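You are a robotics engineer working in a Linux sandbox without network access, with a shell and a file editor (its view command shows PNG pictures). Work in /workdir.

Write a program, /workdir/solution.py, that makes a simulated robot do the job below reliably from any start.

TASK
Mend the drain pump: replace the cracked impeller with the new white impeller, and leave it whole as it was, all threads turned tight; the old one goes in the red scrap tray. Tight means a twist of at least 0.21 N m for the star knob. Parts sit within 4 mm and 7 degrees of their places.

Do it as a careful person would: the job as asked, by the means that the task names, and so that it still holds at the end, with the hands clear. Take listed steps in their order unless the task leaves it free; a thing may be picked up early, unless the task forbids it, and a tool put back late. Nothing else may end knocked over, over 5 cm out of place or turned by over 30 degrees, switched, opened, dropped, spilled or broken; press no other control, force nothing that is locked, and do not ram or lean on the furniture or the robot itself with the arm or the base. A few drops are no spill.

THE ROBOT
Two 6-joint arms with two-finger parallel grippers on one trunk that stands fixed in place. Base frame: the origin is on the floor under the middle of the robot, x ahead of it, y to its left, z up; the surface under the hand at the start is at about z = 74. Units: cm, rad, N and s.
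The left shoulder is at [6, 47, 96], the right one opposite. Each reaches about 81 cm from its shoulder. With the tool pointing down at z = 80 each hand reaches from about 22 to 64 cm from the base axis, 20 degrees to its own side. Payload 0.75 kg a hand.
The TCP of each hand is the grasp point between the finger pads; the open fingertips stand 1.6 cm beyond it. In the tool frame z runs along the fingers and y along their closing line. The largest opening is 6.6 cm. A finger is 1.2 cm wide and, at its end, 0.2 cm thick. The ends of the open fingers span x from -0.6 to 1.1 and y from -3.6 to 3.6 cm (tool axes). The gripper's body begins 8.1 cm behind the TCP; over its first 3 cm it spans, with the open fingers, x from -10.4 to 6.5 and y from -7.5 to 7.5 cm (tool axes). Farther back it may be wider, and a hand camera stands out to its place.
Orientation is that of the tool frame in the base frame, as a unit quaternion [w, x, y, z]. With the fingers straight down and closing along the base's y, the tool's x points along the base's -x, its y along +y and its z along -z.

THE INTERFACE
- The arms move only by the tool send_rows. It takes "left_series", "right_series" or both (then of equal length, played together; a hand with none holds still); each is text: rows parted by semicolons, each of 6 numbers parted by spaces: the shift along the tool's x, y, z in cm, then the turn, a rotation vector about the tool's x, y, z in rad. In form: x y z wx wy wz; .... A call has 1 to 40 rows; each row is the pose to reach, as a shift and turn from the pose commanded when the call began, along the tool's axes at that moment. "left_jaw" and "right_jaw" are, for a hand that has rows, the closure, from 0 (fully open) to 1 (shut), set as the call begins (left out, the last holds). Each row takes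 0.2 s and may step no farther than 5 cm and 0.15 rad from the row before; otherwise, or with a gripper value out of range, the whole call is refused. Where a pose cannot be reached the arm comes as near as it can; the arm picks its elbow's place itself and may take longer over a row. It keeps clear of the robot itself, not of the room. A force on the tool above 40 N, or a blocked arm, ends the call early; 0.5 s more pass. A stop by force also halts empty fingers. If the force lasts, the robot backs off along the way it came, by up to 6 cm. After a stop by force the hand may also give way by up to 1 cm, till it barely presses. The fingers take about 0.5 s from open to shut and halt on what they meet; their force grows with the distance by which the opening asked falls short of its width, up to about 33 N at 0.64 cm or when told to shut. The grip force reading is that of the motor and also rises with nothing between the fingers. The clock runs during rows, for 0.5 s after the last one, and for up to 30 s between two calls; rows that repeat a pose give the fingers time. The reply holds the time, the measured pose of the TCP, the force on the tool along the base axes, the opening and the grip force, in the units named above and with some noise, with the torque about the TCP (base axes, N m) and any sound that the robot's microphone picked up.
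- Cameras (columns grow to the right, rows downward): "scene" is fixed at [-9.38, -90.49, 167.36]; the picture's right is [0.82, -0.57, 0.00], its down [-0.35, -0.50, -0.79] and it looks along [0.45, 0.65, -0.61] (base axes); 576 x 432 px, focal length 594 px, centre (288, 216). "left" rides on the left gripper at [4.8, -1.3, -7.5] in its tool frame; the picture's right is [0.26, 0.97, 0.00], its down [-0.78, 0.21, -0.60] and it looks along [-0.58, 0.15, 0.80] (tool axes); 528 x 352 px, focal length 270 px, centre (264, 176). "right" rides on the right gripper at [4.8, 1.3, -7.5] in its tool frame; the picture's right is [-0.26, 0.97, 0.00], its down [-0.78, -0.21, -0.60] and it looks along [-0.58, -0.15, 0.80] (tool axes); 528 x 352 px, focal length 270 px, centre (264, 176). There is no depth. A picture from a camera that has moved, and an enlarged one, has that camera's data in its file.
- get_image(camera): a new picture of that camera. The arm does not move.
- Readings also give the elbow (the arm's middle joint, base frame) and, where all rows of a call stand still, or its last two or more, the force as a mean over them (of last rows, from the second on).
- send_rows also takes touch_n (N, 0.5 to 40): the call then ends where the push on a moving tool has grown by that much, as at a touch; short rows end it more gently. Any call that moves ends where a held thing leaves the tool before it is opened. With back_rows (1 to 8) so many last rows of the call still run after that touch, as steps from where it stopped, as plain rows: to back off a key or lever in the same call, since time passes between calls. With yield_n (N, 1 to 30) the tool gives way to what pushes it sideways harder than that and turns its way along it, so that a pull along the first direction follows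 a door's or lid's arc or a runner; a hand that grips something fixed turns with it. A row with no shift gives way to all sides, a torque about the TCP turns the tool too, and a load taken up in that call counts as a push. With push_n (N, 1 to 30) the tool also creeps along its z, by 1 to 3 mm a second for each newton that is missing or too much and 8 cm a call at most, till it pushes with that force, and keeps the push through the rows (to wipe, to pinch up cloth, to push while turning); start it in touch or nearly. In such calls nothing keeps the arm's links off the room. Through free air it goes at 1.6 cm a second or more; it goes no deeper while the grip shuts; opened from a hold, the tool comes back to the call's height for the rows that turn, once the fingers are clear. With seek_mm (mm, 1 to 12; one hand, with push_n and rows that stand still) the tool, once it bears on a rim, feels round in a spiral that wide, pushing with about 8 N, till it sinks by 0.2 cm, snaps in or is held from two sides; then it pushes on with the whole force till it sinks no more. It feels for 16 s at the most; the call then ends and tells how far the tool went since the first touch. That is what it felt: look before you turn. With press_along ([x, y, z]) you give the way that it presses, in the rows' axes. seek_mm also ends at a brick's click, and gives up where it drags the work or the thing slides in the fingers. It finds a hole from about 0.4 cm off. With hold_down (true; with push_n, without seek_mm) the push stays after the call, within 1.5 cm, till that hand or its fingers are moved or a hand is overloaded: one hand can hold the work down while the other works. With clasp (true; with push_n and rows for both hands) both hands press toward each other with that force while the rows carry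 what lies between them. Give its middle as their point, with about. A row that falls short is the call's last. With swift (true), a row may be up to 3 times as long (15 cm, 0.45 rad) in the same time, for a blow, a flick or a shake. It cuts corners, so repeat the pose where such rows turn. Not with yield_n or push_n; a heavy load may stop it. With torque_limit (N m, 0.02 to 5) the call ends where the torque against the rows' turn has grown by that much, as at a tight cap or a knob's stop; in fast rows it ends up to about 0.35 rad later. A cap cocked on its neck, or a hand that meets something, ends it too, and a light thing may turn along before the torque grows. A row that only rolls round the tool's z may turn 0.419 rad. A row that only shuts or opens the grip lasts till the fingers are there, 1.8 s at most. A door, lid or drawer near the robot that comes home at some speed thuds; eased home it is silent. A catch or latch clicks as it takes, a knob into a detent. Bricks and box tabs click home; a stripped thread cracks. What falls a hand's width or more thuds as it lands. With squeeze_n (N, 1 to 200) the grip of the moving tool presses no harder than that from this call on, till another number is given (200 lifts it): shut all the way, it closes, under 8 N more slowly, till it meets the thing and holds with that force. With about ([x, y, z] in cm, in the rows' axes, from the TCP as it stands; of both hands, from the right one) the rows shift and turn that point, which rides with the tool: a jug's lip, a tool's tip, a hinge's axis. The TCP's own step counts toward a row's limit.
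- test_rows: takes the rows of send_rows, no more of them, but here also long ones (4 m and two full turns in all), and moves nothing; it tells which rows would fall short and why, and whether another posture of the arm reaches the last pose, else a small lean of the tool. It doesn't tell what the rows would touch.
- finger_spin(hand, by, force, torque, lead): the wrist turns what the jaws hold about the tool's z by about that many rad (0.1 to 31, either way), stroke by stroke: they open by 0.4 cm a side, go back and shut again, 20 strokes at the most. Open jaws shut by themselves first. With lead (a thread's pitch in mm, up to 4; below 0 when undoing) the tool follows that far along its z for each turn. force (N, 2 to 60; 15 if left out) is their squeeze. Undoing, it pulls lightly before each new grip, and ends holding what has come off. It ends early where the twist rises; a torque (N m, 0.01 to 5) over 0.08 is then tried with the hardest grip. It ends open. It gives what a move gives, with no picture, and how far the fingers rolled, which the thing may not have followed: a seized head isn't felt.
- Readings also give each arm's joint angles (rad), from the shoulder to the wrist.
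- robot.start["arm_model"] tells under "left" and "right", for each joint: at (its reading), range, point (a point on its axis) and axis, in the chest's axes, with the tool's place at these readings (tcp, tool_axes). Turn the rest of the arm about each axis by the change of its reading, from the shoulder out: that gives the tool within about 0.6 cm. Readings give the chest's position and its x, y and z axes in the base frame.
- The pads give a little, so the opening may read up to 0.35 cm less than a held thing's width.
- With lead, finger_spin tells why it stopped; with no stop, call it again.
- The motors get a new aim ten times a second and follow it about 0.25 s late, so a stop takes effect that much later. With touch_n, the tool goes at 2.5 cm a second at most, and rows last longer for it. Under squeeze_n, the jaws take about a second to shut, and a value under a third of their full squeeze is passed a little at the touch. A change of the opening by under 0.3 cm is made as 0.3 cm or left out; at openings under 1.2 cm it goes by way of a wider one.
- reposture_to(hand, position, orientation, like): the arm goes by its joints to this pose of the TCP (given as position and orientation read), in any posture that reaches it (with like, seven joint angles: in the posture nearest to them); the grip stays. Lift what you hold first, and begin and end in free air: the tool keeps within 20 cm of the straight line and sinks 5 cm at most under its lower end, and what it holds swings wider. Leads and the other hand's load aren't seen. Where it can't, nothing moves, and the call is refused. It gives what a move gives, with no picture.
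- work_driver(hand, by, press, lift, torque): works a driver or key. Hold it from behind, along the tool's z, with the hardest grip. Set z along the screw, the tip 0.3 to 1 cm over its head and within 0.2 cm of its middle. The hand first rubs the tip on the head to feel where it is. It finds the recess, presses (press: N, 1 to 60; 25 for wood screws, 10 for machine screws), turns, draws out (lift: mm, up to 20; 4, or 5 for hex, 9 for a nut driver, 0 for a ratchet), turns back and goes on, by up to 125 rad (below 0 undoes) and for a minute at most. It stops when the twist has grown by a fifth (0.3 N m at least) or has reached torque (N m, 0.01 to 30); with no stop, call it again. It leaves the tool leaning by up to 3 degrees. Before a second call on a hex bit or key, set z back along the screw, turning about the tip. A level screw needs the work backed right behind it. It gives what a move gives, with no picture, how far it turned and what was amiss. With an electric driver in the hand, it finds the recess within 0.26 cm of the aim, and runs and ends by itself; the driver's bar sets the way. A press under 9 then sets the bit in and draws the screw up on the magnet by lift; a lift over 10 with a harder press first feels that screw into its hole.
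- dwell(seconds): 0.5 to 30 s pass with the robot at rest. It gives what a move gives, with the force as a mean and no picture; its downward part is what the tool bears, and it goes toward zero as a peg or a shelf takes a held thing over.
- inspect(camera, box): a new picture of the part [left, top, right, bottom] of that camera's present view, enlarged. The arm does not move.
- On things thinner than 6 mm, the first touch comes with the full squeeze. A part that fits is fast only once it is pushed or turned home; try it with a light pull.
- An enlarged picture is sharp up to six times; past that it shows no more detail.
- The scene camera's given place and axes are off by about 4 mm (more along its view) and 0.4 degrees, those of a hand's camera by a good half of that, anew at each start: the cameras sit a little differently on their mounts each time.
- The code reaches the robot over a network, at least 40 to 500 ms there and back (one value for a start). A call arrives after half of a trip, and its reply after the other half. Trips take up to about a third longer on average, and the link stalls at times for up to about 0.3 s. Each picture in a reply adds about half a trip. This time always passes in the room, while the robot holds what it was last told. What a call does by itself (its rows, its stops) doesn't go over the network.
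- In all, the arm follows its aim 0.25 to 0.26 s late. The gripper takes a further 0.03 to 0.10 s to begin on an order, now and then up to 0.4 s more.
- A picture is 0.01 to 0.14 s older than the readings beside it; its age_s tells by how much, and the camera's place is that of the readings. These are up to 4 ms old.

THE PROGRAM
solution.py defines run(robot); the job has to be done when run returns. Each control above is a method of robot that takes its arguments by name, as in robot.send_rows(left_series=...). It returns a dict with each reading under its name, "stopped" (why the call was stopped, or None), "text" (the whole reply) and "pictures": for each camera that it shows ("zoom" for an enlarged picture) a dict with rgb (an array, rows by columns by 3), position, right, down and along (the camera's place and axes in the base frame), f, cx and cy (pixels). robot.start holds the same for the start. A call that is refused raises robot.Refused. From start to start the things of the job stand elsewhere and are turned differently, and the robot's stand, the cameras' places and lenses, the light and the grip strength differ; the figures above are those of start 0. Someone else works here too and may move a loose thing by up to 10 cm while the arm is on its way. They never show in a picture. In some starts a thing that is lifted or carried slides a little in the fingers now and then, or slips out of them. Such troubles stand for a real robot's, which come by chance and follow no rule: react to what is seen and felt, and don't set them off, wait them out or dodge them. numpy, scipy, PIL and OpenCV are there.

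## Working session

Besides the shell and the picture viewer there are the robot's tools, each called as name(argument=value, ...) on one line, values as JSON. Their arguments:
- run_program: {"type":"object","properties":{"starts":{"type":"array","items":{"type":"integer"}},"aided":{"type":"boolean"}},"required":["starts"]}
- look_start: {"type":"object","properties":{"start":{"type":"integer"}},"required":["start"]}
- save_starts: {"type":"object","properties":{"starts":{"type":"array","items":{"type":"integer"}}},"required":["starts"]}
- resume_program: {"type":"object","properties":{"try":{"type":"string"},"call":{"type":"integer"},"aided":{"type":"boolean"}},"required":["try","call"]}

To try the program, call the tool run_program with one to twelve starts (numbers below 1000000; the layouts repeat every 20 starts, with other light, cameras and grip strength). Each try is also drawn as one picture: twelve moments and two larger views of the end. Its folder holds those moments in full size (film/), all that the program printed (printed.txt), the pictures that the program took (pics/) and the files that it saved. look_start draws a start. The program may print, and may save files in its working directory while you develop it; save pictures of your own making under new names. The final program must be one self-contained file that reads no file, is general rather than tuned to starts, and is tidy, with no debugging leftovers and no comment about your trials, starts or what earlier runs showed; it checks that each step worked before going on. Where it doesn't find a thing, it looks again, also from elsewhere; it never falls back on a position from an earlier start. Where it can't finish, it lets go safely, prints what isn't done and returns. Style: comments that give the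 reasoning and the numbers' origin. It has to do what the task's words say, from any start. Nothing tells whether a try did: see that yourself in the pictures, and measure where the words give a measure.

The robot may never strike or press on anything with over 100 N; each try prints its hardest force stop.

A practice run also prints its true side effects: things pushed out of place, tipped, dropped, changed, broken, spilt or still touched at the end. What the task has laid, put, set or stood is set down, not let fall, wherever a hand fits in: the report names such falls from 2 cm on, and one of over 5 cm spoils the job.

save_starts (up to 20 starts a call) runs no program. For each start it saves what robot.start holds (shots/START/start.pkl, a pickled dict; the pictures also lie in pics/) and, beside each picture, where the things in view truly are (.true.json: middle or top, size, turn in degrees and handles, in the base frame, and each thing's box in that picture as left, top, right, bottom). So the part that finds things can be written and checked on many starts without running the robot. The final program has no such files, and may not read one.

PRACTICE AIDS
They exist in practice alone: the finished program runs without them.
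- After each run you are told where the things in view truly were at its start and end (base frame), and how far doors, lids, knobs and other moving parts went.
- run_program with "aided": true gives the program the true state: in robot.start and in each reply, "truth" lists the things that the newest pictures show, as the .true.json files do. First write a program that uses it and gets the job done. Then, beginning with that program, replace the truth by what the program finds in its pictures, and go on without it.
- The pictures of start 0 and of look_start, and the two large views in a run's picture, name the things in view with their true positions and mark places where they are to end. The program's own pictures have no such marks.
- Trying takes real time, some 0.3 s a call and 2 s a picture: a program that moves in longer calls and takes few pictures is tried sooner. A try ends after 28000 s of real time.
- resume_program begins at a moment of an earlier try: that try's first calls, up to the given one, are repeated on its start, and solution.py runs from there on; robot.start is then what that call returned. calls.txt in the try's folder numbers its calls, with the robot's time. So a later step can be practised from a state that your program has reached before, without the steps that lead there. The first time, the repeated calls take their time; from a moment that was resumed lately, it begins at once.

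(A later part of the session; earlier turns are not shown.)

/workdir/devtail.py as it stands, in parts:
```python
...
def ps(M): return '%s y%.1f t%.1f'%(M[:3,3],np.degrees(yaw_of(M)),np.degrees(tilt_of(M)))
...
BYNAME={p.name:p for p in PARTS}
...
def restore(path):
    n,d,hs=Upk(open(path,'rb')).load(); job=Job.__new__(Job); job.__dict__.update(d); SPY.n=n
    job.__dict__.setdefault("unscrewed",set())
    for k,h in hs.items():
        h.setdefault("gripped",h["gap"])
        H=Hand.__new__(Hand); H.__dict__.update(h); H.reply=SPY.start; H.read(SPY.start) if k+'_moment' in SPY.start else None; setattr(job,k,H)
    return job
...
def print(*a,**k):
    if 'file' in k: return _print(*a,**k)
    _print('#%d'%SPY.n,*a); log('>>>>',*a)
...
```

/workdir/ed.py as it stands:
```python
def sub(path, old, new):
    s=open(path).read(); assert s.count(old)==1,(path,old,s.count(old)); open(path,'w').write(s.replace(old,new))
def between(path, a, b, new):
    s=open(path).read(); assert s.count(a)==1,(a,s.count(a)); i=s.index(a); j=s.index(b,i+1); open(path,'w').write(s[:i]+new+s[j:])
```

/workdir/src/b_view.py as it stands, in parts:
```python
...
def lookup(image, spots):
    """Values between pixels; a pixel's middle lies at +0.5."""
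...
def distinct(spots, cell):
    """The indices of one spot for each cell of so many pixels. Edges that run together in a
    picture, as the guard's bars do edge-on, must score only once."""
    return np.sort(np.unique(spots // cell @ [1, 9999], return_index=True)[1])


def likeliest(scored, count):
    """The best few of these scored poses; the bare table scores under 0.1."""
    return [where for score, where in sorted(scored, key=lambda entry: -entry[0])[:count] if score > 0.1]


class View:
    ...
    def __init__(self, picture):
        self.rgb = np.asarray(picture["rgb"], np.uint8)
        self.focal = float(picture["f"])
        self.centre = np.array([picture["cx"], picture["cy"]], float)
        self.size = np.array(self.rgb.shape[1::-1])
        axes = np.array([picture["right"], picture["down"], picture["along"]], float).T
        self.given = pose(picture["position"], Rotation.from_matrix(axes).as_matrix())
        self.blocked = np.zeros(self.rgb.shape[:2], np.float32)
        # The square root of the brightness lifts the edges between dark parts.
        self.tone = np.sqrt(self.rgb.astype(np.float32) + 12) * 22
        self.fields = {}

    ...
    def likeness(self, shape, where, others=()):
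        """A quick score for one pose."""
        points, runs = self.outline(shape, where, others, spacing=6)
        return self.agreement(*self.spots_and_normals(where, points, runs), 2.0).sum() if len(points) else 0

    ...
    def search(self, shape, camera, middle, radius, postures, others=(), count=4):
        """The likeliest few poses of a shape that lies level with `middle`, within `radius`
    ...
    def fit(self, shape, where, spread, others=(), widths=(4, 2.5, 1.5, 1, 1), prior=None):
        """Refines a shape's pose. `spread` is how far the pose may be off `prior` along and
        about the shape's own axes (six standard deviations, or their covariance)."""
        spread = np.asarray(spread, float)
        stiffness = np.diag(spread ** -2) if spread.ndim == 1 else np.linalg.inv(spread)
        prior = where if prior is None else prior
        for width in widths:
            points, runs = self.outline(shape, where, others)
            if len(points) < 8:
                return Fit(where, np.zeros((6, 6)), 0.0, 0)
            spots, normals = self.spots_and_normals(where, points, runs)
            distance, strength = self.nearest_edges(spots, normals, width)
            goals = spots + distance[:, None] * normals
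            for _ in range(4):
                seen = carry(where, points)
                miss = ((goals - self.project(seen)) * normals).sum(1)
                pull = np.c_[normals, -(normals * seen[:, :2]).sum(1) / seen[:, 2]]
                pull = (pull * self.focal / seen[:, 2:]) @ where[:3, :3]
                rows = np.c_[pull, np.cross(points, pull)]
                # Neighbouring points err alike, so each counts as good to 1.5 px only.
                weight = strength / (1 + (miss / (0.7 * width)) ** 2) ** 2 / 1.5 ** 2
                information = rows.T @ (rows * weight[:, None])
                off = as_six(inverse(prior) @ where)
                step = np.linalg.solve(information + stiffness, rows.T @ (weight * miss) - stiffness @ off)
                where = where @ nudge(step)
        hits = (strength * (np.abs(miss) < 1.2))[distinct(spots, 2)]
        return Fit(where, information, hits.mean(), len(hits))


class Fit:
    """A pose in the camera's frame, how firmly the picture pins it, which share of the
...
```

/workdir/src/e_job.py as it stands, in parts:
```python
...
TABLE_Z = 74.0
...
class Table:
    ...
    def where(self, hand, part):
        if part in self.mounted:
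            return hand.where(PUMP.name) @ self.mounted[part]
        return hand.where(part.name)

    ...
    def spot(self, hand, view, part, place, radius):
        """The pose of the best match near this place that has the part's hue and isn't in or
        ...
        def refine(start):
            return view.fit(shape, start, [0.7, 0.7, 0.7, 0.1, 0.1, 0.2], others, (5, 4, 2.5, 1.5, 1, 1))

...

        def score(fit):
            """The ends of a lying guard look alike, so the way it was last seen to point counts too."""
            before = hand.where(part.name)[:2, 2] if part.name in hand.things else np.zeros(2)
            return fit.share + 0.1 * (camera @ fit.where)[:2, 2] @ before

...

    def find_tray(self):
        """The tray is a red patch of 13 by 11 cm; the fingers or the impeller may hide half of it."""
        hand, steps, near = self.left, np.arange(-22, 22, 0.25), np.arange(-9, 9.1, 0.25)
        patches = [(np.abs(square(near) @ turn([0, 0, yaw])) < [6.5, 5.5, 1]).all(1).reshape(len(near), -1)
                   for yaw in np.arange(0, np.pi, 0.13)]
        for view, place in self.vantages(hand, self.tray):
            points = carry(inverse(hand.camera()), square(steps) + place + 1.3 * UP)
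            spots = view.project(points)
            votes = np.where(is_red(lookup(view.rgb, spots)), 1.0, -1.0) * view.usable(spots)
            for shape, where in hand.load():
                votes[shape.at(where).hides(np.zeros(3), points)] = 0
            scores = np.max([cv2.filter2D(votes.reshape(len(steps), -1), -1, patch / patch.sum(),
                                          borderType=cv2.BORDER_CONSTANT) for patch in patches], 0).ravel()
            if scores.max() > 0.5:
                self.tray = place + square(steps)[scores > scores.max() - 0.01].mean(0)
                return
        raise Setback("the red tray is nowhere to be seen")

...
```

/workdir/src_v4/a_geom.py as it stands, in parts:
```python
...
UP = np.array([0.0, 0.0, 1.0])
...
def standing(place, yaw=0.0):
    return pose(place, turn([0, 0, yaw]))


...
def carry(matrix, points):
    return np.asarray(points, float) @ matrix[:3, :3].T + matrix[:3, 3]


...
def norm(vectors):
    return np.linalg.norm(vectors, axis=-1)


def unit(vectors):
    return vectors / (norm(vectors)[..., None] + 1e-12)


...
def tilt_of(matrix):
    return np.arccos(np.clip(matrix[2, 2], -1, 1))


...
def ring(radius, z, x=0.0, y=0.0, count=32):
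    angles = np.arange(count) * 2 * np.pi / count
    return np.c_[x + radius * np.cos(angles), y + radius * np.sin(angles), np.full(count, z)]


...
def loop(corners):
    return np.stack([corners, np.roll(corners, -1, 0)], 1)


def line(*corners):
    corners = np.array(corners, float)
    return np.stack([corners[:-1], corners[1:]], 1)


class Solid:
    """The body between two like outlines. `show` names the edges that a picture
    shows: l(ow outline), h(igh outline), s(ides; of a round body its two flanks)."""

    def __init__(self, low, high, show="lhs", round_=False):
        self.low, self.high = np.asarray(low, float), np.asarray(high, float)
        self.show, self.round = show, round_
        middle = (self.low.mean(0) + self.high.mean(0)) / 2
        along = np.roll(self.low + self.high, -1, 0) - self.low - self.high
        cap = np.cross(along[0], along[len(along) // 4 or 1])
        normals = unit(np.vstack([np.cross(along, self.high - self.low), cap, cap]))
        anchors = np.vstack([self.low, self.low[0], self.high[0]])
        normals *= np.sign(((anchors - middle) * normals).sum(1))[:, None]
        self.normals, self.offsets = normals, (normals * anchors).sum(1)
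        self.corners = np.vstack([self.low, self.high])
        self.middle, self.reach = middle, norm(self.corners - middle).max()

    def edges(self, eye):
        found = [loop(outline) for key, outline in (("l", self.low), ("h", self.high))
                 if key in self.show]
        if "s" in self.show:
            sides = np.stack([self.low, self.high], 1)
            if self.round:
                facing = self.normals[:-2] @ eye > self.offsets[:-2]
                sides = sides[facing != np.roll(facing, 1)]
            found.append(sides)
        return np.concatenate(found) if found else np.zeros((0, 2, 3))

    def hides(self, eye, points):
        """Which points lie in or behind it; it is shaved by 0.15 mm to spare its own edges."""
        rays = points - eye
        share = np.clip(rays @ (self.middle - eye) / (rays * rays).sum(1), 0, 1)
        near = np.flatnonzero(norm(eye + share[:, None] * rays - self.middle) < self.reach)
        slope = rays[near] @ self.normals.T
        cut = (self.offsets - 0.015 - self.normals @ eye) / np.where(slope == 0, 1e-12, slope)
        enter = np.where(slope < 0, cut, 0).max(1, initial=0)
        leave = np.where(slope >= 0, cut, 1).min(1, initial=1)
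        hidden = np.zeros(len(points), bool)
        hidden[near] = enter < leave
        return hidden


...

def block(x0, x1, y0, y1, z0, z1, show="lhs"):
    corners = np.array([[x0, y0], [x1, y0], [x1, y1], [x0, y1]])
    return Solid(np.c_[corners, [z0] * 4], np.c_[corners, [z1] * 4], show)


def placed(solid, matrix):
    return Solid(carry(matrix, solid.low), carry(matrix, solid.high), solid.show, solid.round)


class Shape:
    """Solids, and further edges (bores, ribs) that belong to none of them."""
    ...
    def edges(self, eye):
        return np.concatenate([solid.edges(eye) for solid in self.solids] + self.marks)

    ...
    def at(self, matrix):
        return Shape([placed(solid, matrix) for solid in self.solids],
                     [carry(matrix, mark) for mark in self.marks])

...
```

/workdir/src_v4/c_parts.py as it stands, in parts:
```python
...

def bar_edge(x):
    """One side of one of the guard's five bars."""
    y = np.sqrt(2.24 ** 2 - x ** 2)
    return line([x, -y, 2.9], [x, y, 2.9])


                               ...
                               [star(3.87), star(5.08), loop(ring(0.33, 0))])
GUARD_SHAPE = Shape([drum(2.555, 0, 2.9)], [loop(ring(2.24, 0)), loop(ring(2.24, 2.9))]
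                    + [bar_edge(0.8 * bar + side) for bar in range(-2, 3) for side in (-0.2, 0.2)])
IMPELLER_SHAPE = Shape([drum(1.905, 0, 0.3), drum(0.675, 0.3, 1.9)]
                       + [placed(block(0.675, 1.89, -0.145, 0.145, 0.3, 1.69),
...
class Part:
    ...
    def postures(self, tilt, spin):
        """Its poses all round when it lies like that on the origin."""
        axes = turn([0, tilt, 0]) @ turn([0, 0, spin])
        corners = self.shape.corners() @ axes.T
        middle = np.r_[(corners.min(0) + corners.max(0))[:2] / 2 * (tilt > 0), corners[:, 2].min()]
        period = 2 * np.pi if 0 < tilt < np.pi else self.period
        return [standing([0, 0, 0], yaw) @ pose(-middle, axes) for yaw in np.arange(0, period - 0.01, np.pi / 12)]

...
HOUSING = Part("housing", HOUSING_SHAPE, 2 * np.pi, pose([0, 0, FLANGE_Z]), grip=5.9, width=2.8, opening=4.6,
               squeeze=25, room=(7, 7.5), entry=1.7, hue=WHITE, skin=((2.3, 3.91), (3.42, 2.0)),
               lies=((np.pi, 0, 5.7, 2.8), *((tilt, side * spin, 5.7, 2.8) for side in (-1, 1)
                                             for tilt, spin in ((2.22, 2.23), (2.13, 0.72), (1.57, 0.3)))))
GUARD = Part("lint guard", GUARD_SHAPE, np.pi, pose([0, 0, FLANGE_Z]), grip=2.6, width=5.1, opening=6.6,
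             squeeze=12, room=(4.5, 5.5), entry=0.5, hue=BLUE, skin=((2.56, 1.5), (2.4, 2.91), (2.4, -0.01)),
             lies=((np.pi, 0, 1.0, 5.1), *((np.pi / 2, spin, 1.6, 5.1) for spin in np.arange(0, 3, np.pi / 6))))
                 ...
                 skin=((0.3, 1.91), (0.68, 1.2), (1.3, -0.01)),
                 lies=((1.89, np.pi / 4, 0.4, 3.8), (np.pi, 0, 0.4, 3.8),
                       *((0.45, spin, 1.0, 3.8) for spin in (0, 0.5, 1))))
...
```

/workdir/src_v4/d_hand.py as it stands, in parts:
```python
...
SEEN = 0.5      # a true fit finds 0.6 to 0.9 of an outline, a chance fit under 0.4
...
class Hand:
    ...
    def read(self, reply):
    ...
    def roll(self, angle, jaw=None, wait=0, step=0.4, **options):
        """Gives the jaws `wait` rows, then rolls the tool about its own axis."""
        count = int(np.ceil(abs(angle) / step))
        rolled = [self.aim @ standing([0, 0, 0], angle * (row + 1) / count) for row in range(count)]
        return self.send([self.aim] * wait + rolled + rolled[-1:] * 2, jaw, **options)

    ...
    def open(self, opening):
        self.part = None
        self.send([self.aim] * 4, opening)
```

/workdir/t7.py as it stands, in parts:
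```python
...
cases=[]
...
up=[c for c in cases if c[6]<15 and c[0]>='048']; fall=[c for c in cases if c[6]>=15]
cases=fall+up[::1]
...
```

View /workdir/m0.png

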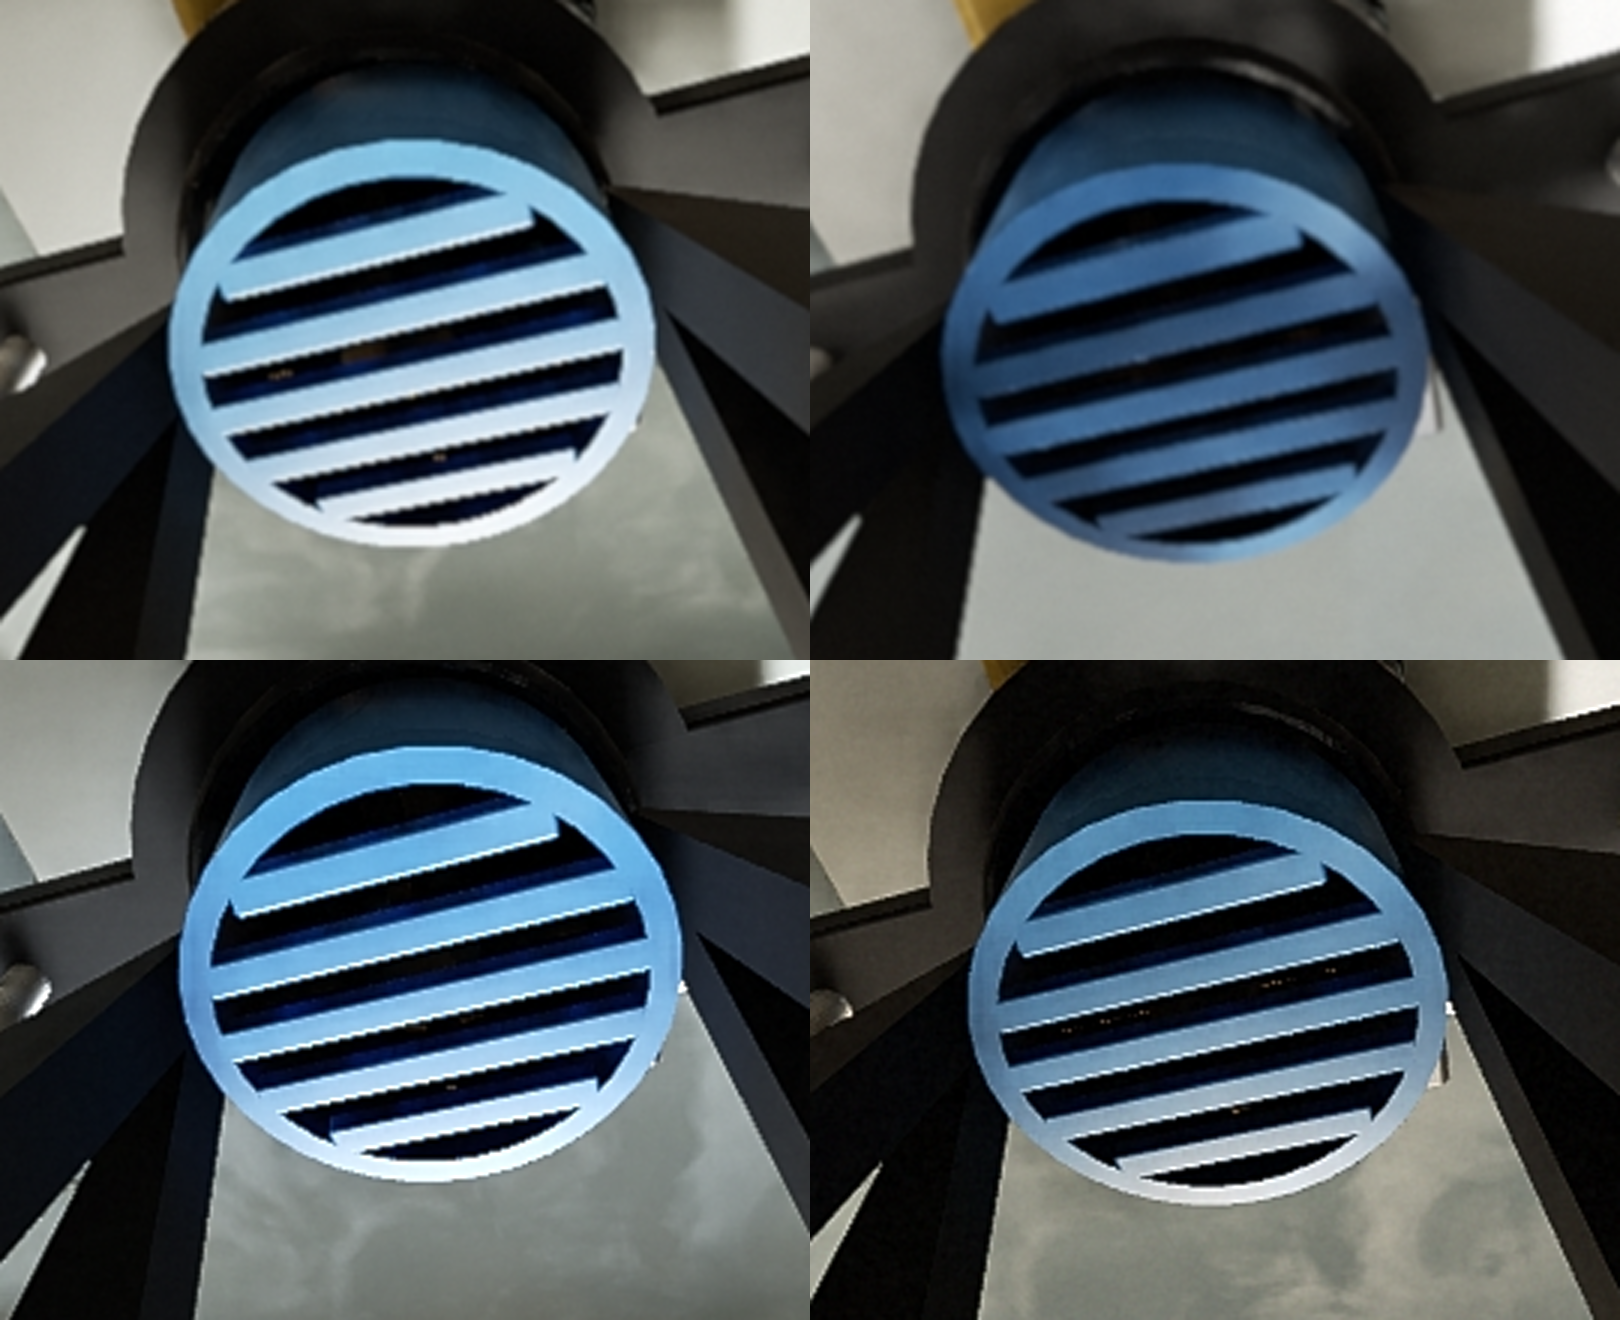

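```bash
cd /workdir && export OMP_NUM_THREADS=1 OPENBLAS_NUM_THREADS=1 && python3 - <<'EOF'
from ed import *
# hollow solids
between('src/a_geom.py','class Solid:','    def edges(self, eye):\n        found','''class Solid:
    """The body between two like outlines. `show` names the edges that a picture shows: l(ow
    outline), h(igh outline), s(ides; of a round body its two flanks). A bore is another solid."""

    def __init__(self, low, high, show="lhs", round_=False, bore=None):
        self.low, self.high = np.asarray(low, float), np.asarray(high, float)
        self.show, self.round, self.bore = show, round_, bore
        middle = (self.low.mean(0) + self.high.mean(0)) / 2
        along = np.roll(self.low + self.high, -1, 0) - self.low - self.high
        cap = np.cross(along[0], along[len(along) // 4 or 1])
        normals = unit(np.vstack([np.cross(along, self.high - self.low), cap, cap]))
        anchors = np.vstack([self.low, self.low[0], self.high[0]])
        normals *= np.sign(((anchors - middle) * normals).sum(1))[:, None]
        self.normals, self.offsets = normals, (normals * anchors).sum(1)
        self.corners = np.vstack([self.low, self.high])
        self.middle, self.reach = middle, norm(self.corners - middle).max()

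''')
between('src/a_geom.py','    def hides(self, eye, points):\n        """Which points lie in','def block(','''    def passage(self, eye, rays, grown):
        """At which shares of their lengths these rays enter and leave it."""
        slope = rays @ self.normals.T
        cut = (self.offsets + grown - self.normals @ eye) / np.where(slope == 0, 1e-12, slope)
        return np.where(slope < 0, cut, 0).max(1, initial=0), np.where(slope >= 0, cut, 1).min(1, initial=1)

    def hides(self, eye, points):
        """Which points lie in or behind it; it is shaved by 0.15 mm to spare its own edges."""
        rays = points - eye
        share = np.clip(rays @ (self.middle - eye) / (rays * rays).sum(1), 0, 1)
        near = np.flatnonzero(norm(eye + share[:, None] * rays - self.middle) < self.reach)
        enter, leave = self.passage(eye, rays[near], -0.015)
        hidden = np.zeros(len(points), bool)
        hidden[near] = enter < leave
        if self.bore is not None:
            bore_enter, bore_leave = self.bore.passage(eye, rays[near], 0.015)
            hidden[near] &= (enter < bore_enter) | (leave > bore_leave)
        return hidden


def drum(radius, z0, z1, x=0.0, y=0.0, top_radius=None, show="lhs", bore=None):
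    return Solid(ring(radius, z0, x, y), ring(top_radius or radius, z1, x, y), show, True, bore)


''')
sub('src/a_geom.py','''    return Solid(carry(matrix, solid.low), carry(matrix, solid.high), solid.show, solid.round)
''','''    return Solid(carry(matrix, solid.low), carry(matrix, solid.high), solid.show, solid.round,
                 solid.bore and placed(solid.bore, matrix))
''')
sub('src/b_view.py','''        self.blocked = np.zeros(self.rgb.shape[:2], np.float32)
''','''        self.blocked = np.zeros(self.rgb.shape[:2], np.float32)
        self.burnt = (cv2.blur(self.rgb, (3, 3)).min(2) > 248).astype(np.float32)
''')
sub('src/b_view.py','''        hits = (strength * (np.abs(miss) < 1.2))[distinct(spots, 2)]
''','''        # No edge can show where the picture is burnt out, so such points count as a chance fit's do.
        hits = np.maximum(strength * (np.abs(miss) < 1.2), 0.4 * lookup(self.burnt, spots))[distinct(spots, 2)]
''')
EOF
cat > t10.py <<'EOF'
exec(open('t7.py').read().split('if len(sys.argv)<2')[0])
def bars(z,w):
    out=[]
    for b in range(-2,3):
        for s in (-w,w):
            x=0.8*b+s; y=np.sqrt(2.24**2-x**2); out.append(line([x,-y,z],[x,y,z]))
    return out
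def G(w,zu,r=2.24): return Shape([drum(2.555,0,2.9,bore=drum(r,0,zu))],[loop(ring(r,0)),loop(ring(r,2.9))]+bars(2.9,w)+bars(zu,w))
V=[]
for run,k,n,name,place,c,t in cases:
    if name!='lint guard' or 15<t<165 or place[2]>78: continue
    try: job=restore(k); H,v=at(job,run,n)
    except Exception: continue
    camera=H.camera(); ref=lambda s,sh,W=(5,4,2.5,1.5,1,1):v.fit(sh,s,[0.7,0.7,0.7,0.1,0.1,0.2],(),W)
    sh=G(0.22,2.65)
    P=[standing([0,0,0],y)@GUARD.postures(np.pi*(t>90),0)[0] for y in np.arange(0,np.pi,0.07)]
    b=max((ref(s,sh) for s in v.search(sh,camera,place+0.4*UP,2,P,count=6)),key=Fit.merit)
    V.append((run,n,t,v,b.where))
print(len(V))
for w in (0.2,0.22,0.24,0.26):
  for r in (2.24,2.21):
    S=np.array([v.fit(G(w,2.65,r),wh,[0.7,0.7,0.7,0.1,0.1,0.2],(),(1.5,1,1)).share for run,n,t,v,wh in V if t<90])
    print(w,r,np.sort(S)[:8],S.mean())
for zu in (2.4,2.5,2.6,2.7,2.8):
  print(zu,[['%.2f/%d'%(f.share,f.count) for f in [v.fit(G(w,zu),wh,[0.7,0.7,0.7,0.1,0.1,0.2],(),(2.5,1.5,1,1)) for run,n,t,v,wh in V if t>90]] for w in (0.2,0.23,0.26)])
EOF
python3 t10.py
```

```text
27
0.2 2.24 [0.67 0.67 0.77 0.87 0.9  0.91 0.91 0.91] 0.9045400184777858
0.2 2.21 [0.67 0.7  0.78 0.87 0.91 0.91 0.92 0.92] 0.9067927638823492
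0.22 2.24 [0.85 0.86 0.87 0.9  0.92 0.92 0.93 0.93] 0.9277554787034038
0.22 2.21 [0.87 0.88 0.9  0.91 0.91 0.92 0.93 0.93] 0.92989158188075
0.24 2.24 [0.89 0.9  0.91 0.91 0.91 0.92 0.93 0.93] 0.9316128036957078
0.24 2.21 [0.91 0.91 0.91 0.91 0.91 0.92 0.93 0.93] 0.9331375973955336
0.26 2.24 [0.88 0.89 0.9  0.91 0.91 0.91 0.91 0.92] 0.9254979246862112
0.26 2.21 [0.89 0.9  0.91 0.91 0.91 0.91 0.92 0.92] 0.9274856685255155
2.4 [['0.91/273', '0.93/278'], ['0.91/272', '0.92/279'], ['0.84/271', '0.77/276']]
2.5 [['0.92/273', '0.93/275'], ['0.92/270', '0.93/274'], ['0.84/272', '0.78/273']]
2.6 [['0.92/272', '0.93/275'], ['0.92/272', '0.93/273'], ['0.83/271', '0.80/269']]
2.7 [['0.92/270', '0.93/274'], ['0.93/268', '0.94/272'], ['0.83/270', '0.80/271']]
2.8 [['0.92/277', '0.94/271'], ['0.93/266', '0.94/269'], ['0.85/266', '0.81/270']]
```

```bash
cd /workdir && export OMP_NUM_THREADS=1 OPENBLAS_NUM_THREADS=1 && python3 - <<'EOF'
from ed import *
between('src/c_parts.py','def bar_edge(x):','MOTOR = ','''def bar_edge(x, z):
    """One edge of one of the guard's five bars."""
    y = np.sqrt(2.22 ** 2 - x ** 2)
    return line([x, -y, z], [x, y, z])


''')
between('src/c_parts.py','GUARD_SHAPE = ','IMPELLER_SHAPE = ','''GUARD_SHAPE = Shape([drum(2.555, 0, 2.9, bore=drum(2.22, 0, 2.65))], [loop(ring(2.22, 0)), loop(ring(2.22, 2.9))]
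                    + [bar_edge(0.8 * bar + side, z) for bar in range(-2, 3)
                       for side in (-0.23, 0.23) for z in (2.65, 2.9)])
''')
sub('src/c_parts.py','''lies=((1.89, np.pi / 4, 0.4, 3.8), (np.pi, 0, 0.4, 3.8),''','''lies=((1.89, np.pi / 4, 0.4, 3.8), (np.pi / 2, 0, 0.6, 3.8), (np.pi, 0, 0.4, 3.8),''')
between('src/e_job.py','        def score(fit):','    def find_tray','''        def evidence(fit, handicap):
            """The points found beyond chance. A bare underside matches as large a share of its
            few edges. The ends of a lying guard look alike, so how it last pointed counts too."""
            before = hand.where(part.name)[:3, 2] if part.name in hand.things else UP
            return (fit.share - SEEN - handicap + 0.05 * (camera @ fit.where)[:3, 2] @ before) * fit.count

        # On the pump a part may also be propped up. With so many more poses to choose from,
        # such a match has to be clearly the better one.
        ways = [(0, 0, 0)] + [(tilt, spin, 0) for tilt, spin, *_ in part.lies]
        if place[2] > TABLE_Z + 4:
            ways += [(tilt, spin, 0.07) for tilt in (0.5, 1) for spin in np.arange(0, part.period - 0.01, np.pi / 6)]
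        found = []
        for tilt, spin, handicap in ways:
            starts = clear.search(shape, camera, place + 0.4 * UP, radius, part.postures(tilt, spin),
                                  count=3 if radius > 5 else 6)
            fits = [refine(start) for start in starts]
            if fits and part in (HOUSING, GUARD):   # a round body matches at any turn, so all turns are tried
                turns = [max(fits, key=Fit.merit).where @ standing([0, 0, 0], yaw)
                         for yaw in np.arange(48) * part.period / 48]
                fits.append(refine(max(turns, key=lambda where: view.likeness(shape, where, others))))
            fits = sorted(filter(is_likely, fits), key=lambda fit: -evidence(fit, handicap))
            if fits and tilt == 0 and fits[0].share > 0.77:
                return camera @ fits[0].where
            found += [(evidence(fit, handicap), camera @ fit.where) for fit in fits]
        return next(iter(likeliest(found, 1)), None)

''')
EOF
cat > t11.py <<'EOF'
exec(open('t7.py').read().split('if len(sys.argv)<2')[0])
bad=0;N=0;t0=time.time()
for run,k,n,name,place,c,t in cases[int(sys.argv[1])::2]:
    try:
        job=restore(k); H,v=at(job,run,n); part=BYNAME[name]; job.mounted.pop(part,None); H.part=None
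    except Exception as e: continue
    w=job.spot(H,v,part,place,4); N+=1
    if w is None or abs(np.degrees(tilt_of(w))-t)>10 or t>15:
        ok=w is not None and abs(np.degrees(tilt_of(w))-t)<=10; bad+=not ok
        print('ok ' if ok else 'BAD',run,n,name,t,c,ps(w),flush=True)
print(N,bad,time.time()-t0)
EOF
(python3 t11.py 0 > o0.txt & python3 t11.py 1 > o1.txt; wait); cat o0.txt o1.txt | sort
```

```text
97 0 107.23150515556335
98 2 111.04380488395691
BAD 054_start5 481 first knob 0.0 [ 20.6 -51.8  76.5] None
BAD 054_start5 508 first knob 0.0 [ 20.6 -51.8  76.5] None
ok  044_start17 446 lint guard 90.0 [ 35.1 -31.4  76.6] [ 36.31 -31.88  76.51] y-34.8 t90.2
ok  044_start17 471 lint guard 180.0 [ 34.8 -31.7  75.5] [ 34.82 -31.55  76.7 ] y-6.9 t179.2
ok  044_start17 497 lint guard 90.0 [ 35.3 -31.5  76.6] [ 36.48 -31.94  76.5 ] y-39.6 t89.6
ok  044_start17 513 lint guard 180.0 [ 41.2 -30.8  75.4] [ 41.39 -30.57  76.7 ] y-39.0 t179.5
ok  044_start17 542 lint guard 90.0 [ 35.  -31.3  76.6] [ 36.41 -31.65  76.52] y-24.2 t89.8
ok  047_start17 446 housing 127.0 [ 40.9 -49.1  76.4] [ 42.42 -50.67  79.34] y-21.2 t127.3
ok  048_start26 341 white impeller 26.0 [ 46.1 -36.7  75.7] [ 45.78 -37.12  74.25] y12.1 t16.5
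ok  050_start3 526 lint guard 61.0 [ 35.5 -14.   82.2] [ 34.65 -14.81  81.62] y131.8 t62.0
ok  051_start3 502 lint guard 61.0 [ 35.5 -14.   82.2] [ 34.57 -15.26  81.22] y78.5 t60.5
ok  058_start32 434 lint guard 90.0 [ 34.5 -30.7  76.6] [ 32.57 -30.43  76.56] y-22.6 t89.3
ok  058_start32 455 lint guard 90.0 [ 34.5 -30.7  76.6] [ 32.6  -30.4   76.68] y114.1 t88.9
ok  058_start32 472 lint guard 90.0 [ 34.5 -30.7  76.6] [ 32.47 -30.39  76.78] y39.1 t88.6
ok  058_start32 493 lint guard 90.0 [ 34.5 -30.7  76.6] [ 32.47 -30.37  76.7 ] y70.6 t88.8
ok  058_start32 514 lint guard 90.0 [ 34.5 -30.7  76.6] [ 32.56 -30.32  76.57] y4.8 t89.4
ok  058_start32 535 lint guard 90.0 [ 34.5 -30.7  76.6] [ 32.52 -30.43  76.73] y67.5 t88.6
ok  058_start32 556 lint guard 90.0 [ 34.5 -30.7  76.6] [ 32.5  -30.35  76.55] y-179.6 t89.8
ok  058_start32 577 lint guard 90.0 [ 34.5 -30.7  76.6] [ 32.47 -30.39  76.75] y128.8 t88.7
ok  058_start37 417 white impeller 108.0 [ 47.3 -27.6  75.6] [ 46.9  -26.33  76.27] y-55.8 t108.4
ok  058_start37 540 lint guard 90.0 [ 35.3 -31.6  76.6] [ 33.84 -30.68  76.43] y-168.3 t89.9
ok  058_start37 557 lint guard 90.0 [ 35.3 -31.6  76.6] [ 36.45 -31.89  76.41] y-126.0 t90.1
ok  058_start37 574 lint guard 90.0 [ 35.3 -31.6  76.6] [ 33.83 -30.76  76.58] y122.8 t89.4
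ok  058_start37 591 lint guard 90.0 [ 35.3 -31.6  76.6] [ 33.87 -30.66  76.5 ] y2.7 t89.9
ok  058_start37 608 lint guard 90.0 [ 35.3 -31.6  76.6] [ 36.52 -31.94  76.43] y-125.5 t89.9
ok  058_start37 665 lint guard 90.0 [ 34.9 -31.5  76.6] [ 33.53 -30.55  76.44] y94.6 t90.3
ok  058_start37 682 lint guard 90.0 [ 34.9 -31.5  76.6] [ 36.   -31.83  76.34] y-125.4 t89.6
ok  058_start37 699 lint guard 90.0 [ 34.9 -31.5  76.6] [ 36.2  -31.82  76.5 ] y-139.2 t90.1
ok  058_start37 716 lint guard 90.0 [ 34.9 -31.5  76.6] [ 36.2  -31.8   76.38] y-135.7 t89.6
ok  058_start40 680 white impeller 90.0 [ 48.  -23.9  75.8] [ 47.72 -22.44  76.55] y-90.3 t88.5
ok  058_start40 799 white impeller 90.0 [ 48.  -23.9  75.8] [ 47.47 -24.67  76.25] y77.6 t86.9
ok  058_start40 815 white impeller 90.0 [ 48.  -23.9  75.8] [ 47.6  -22.67  76.4 ] y-89.6 t90.0
ok  058_start40 831 white impeller 90.0 [ 48.  -23.9  75.8] [ 47.59 -22.63  76.46] y-89.6 t89.8
ok  058_start43 579 second knob 81.0 [ 37.8 -49.1  75.3] [ 40.37 -47.08  75.02] y-107.0 t81.9
```

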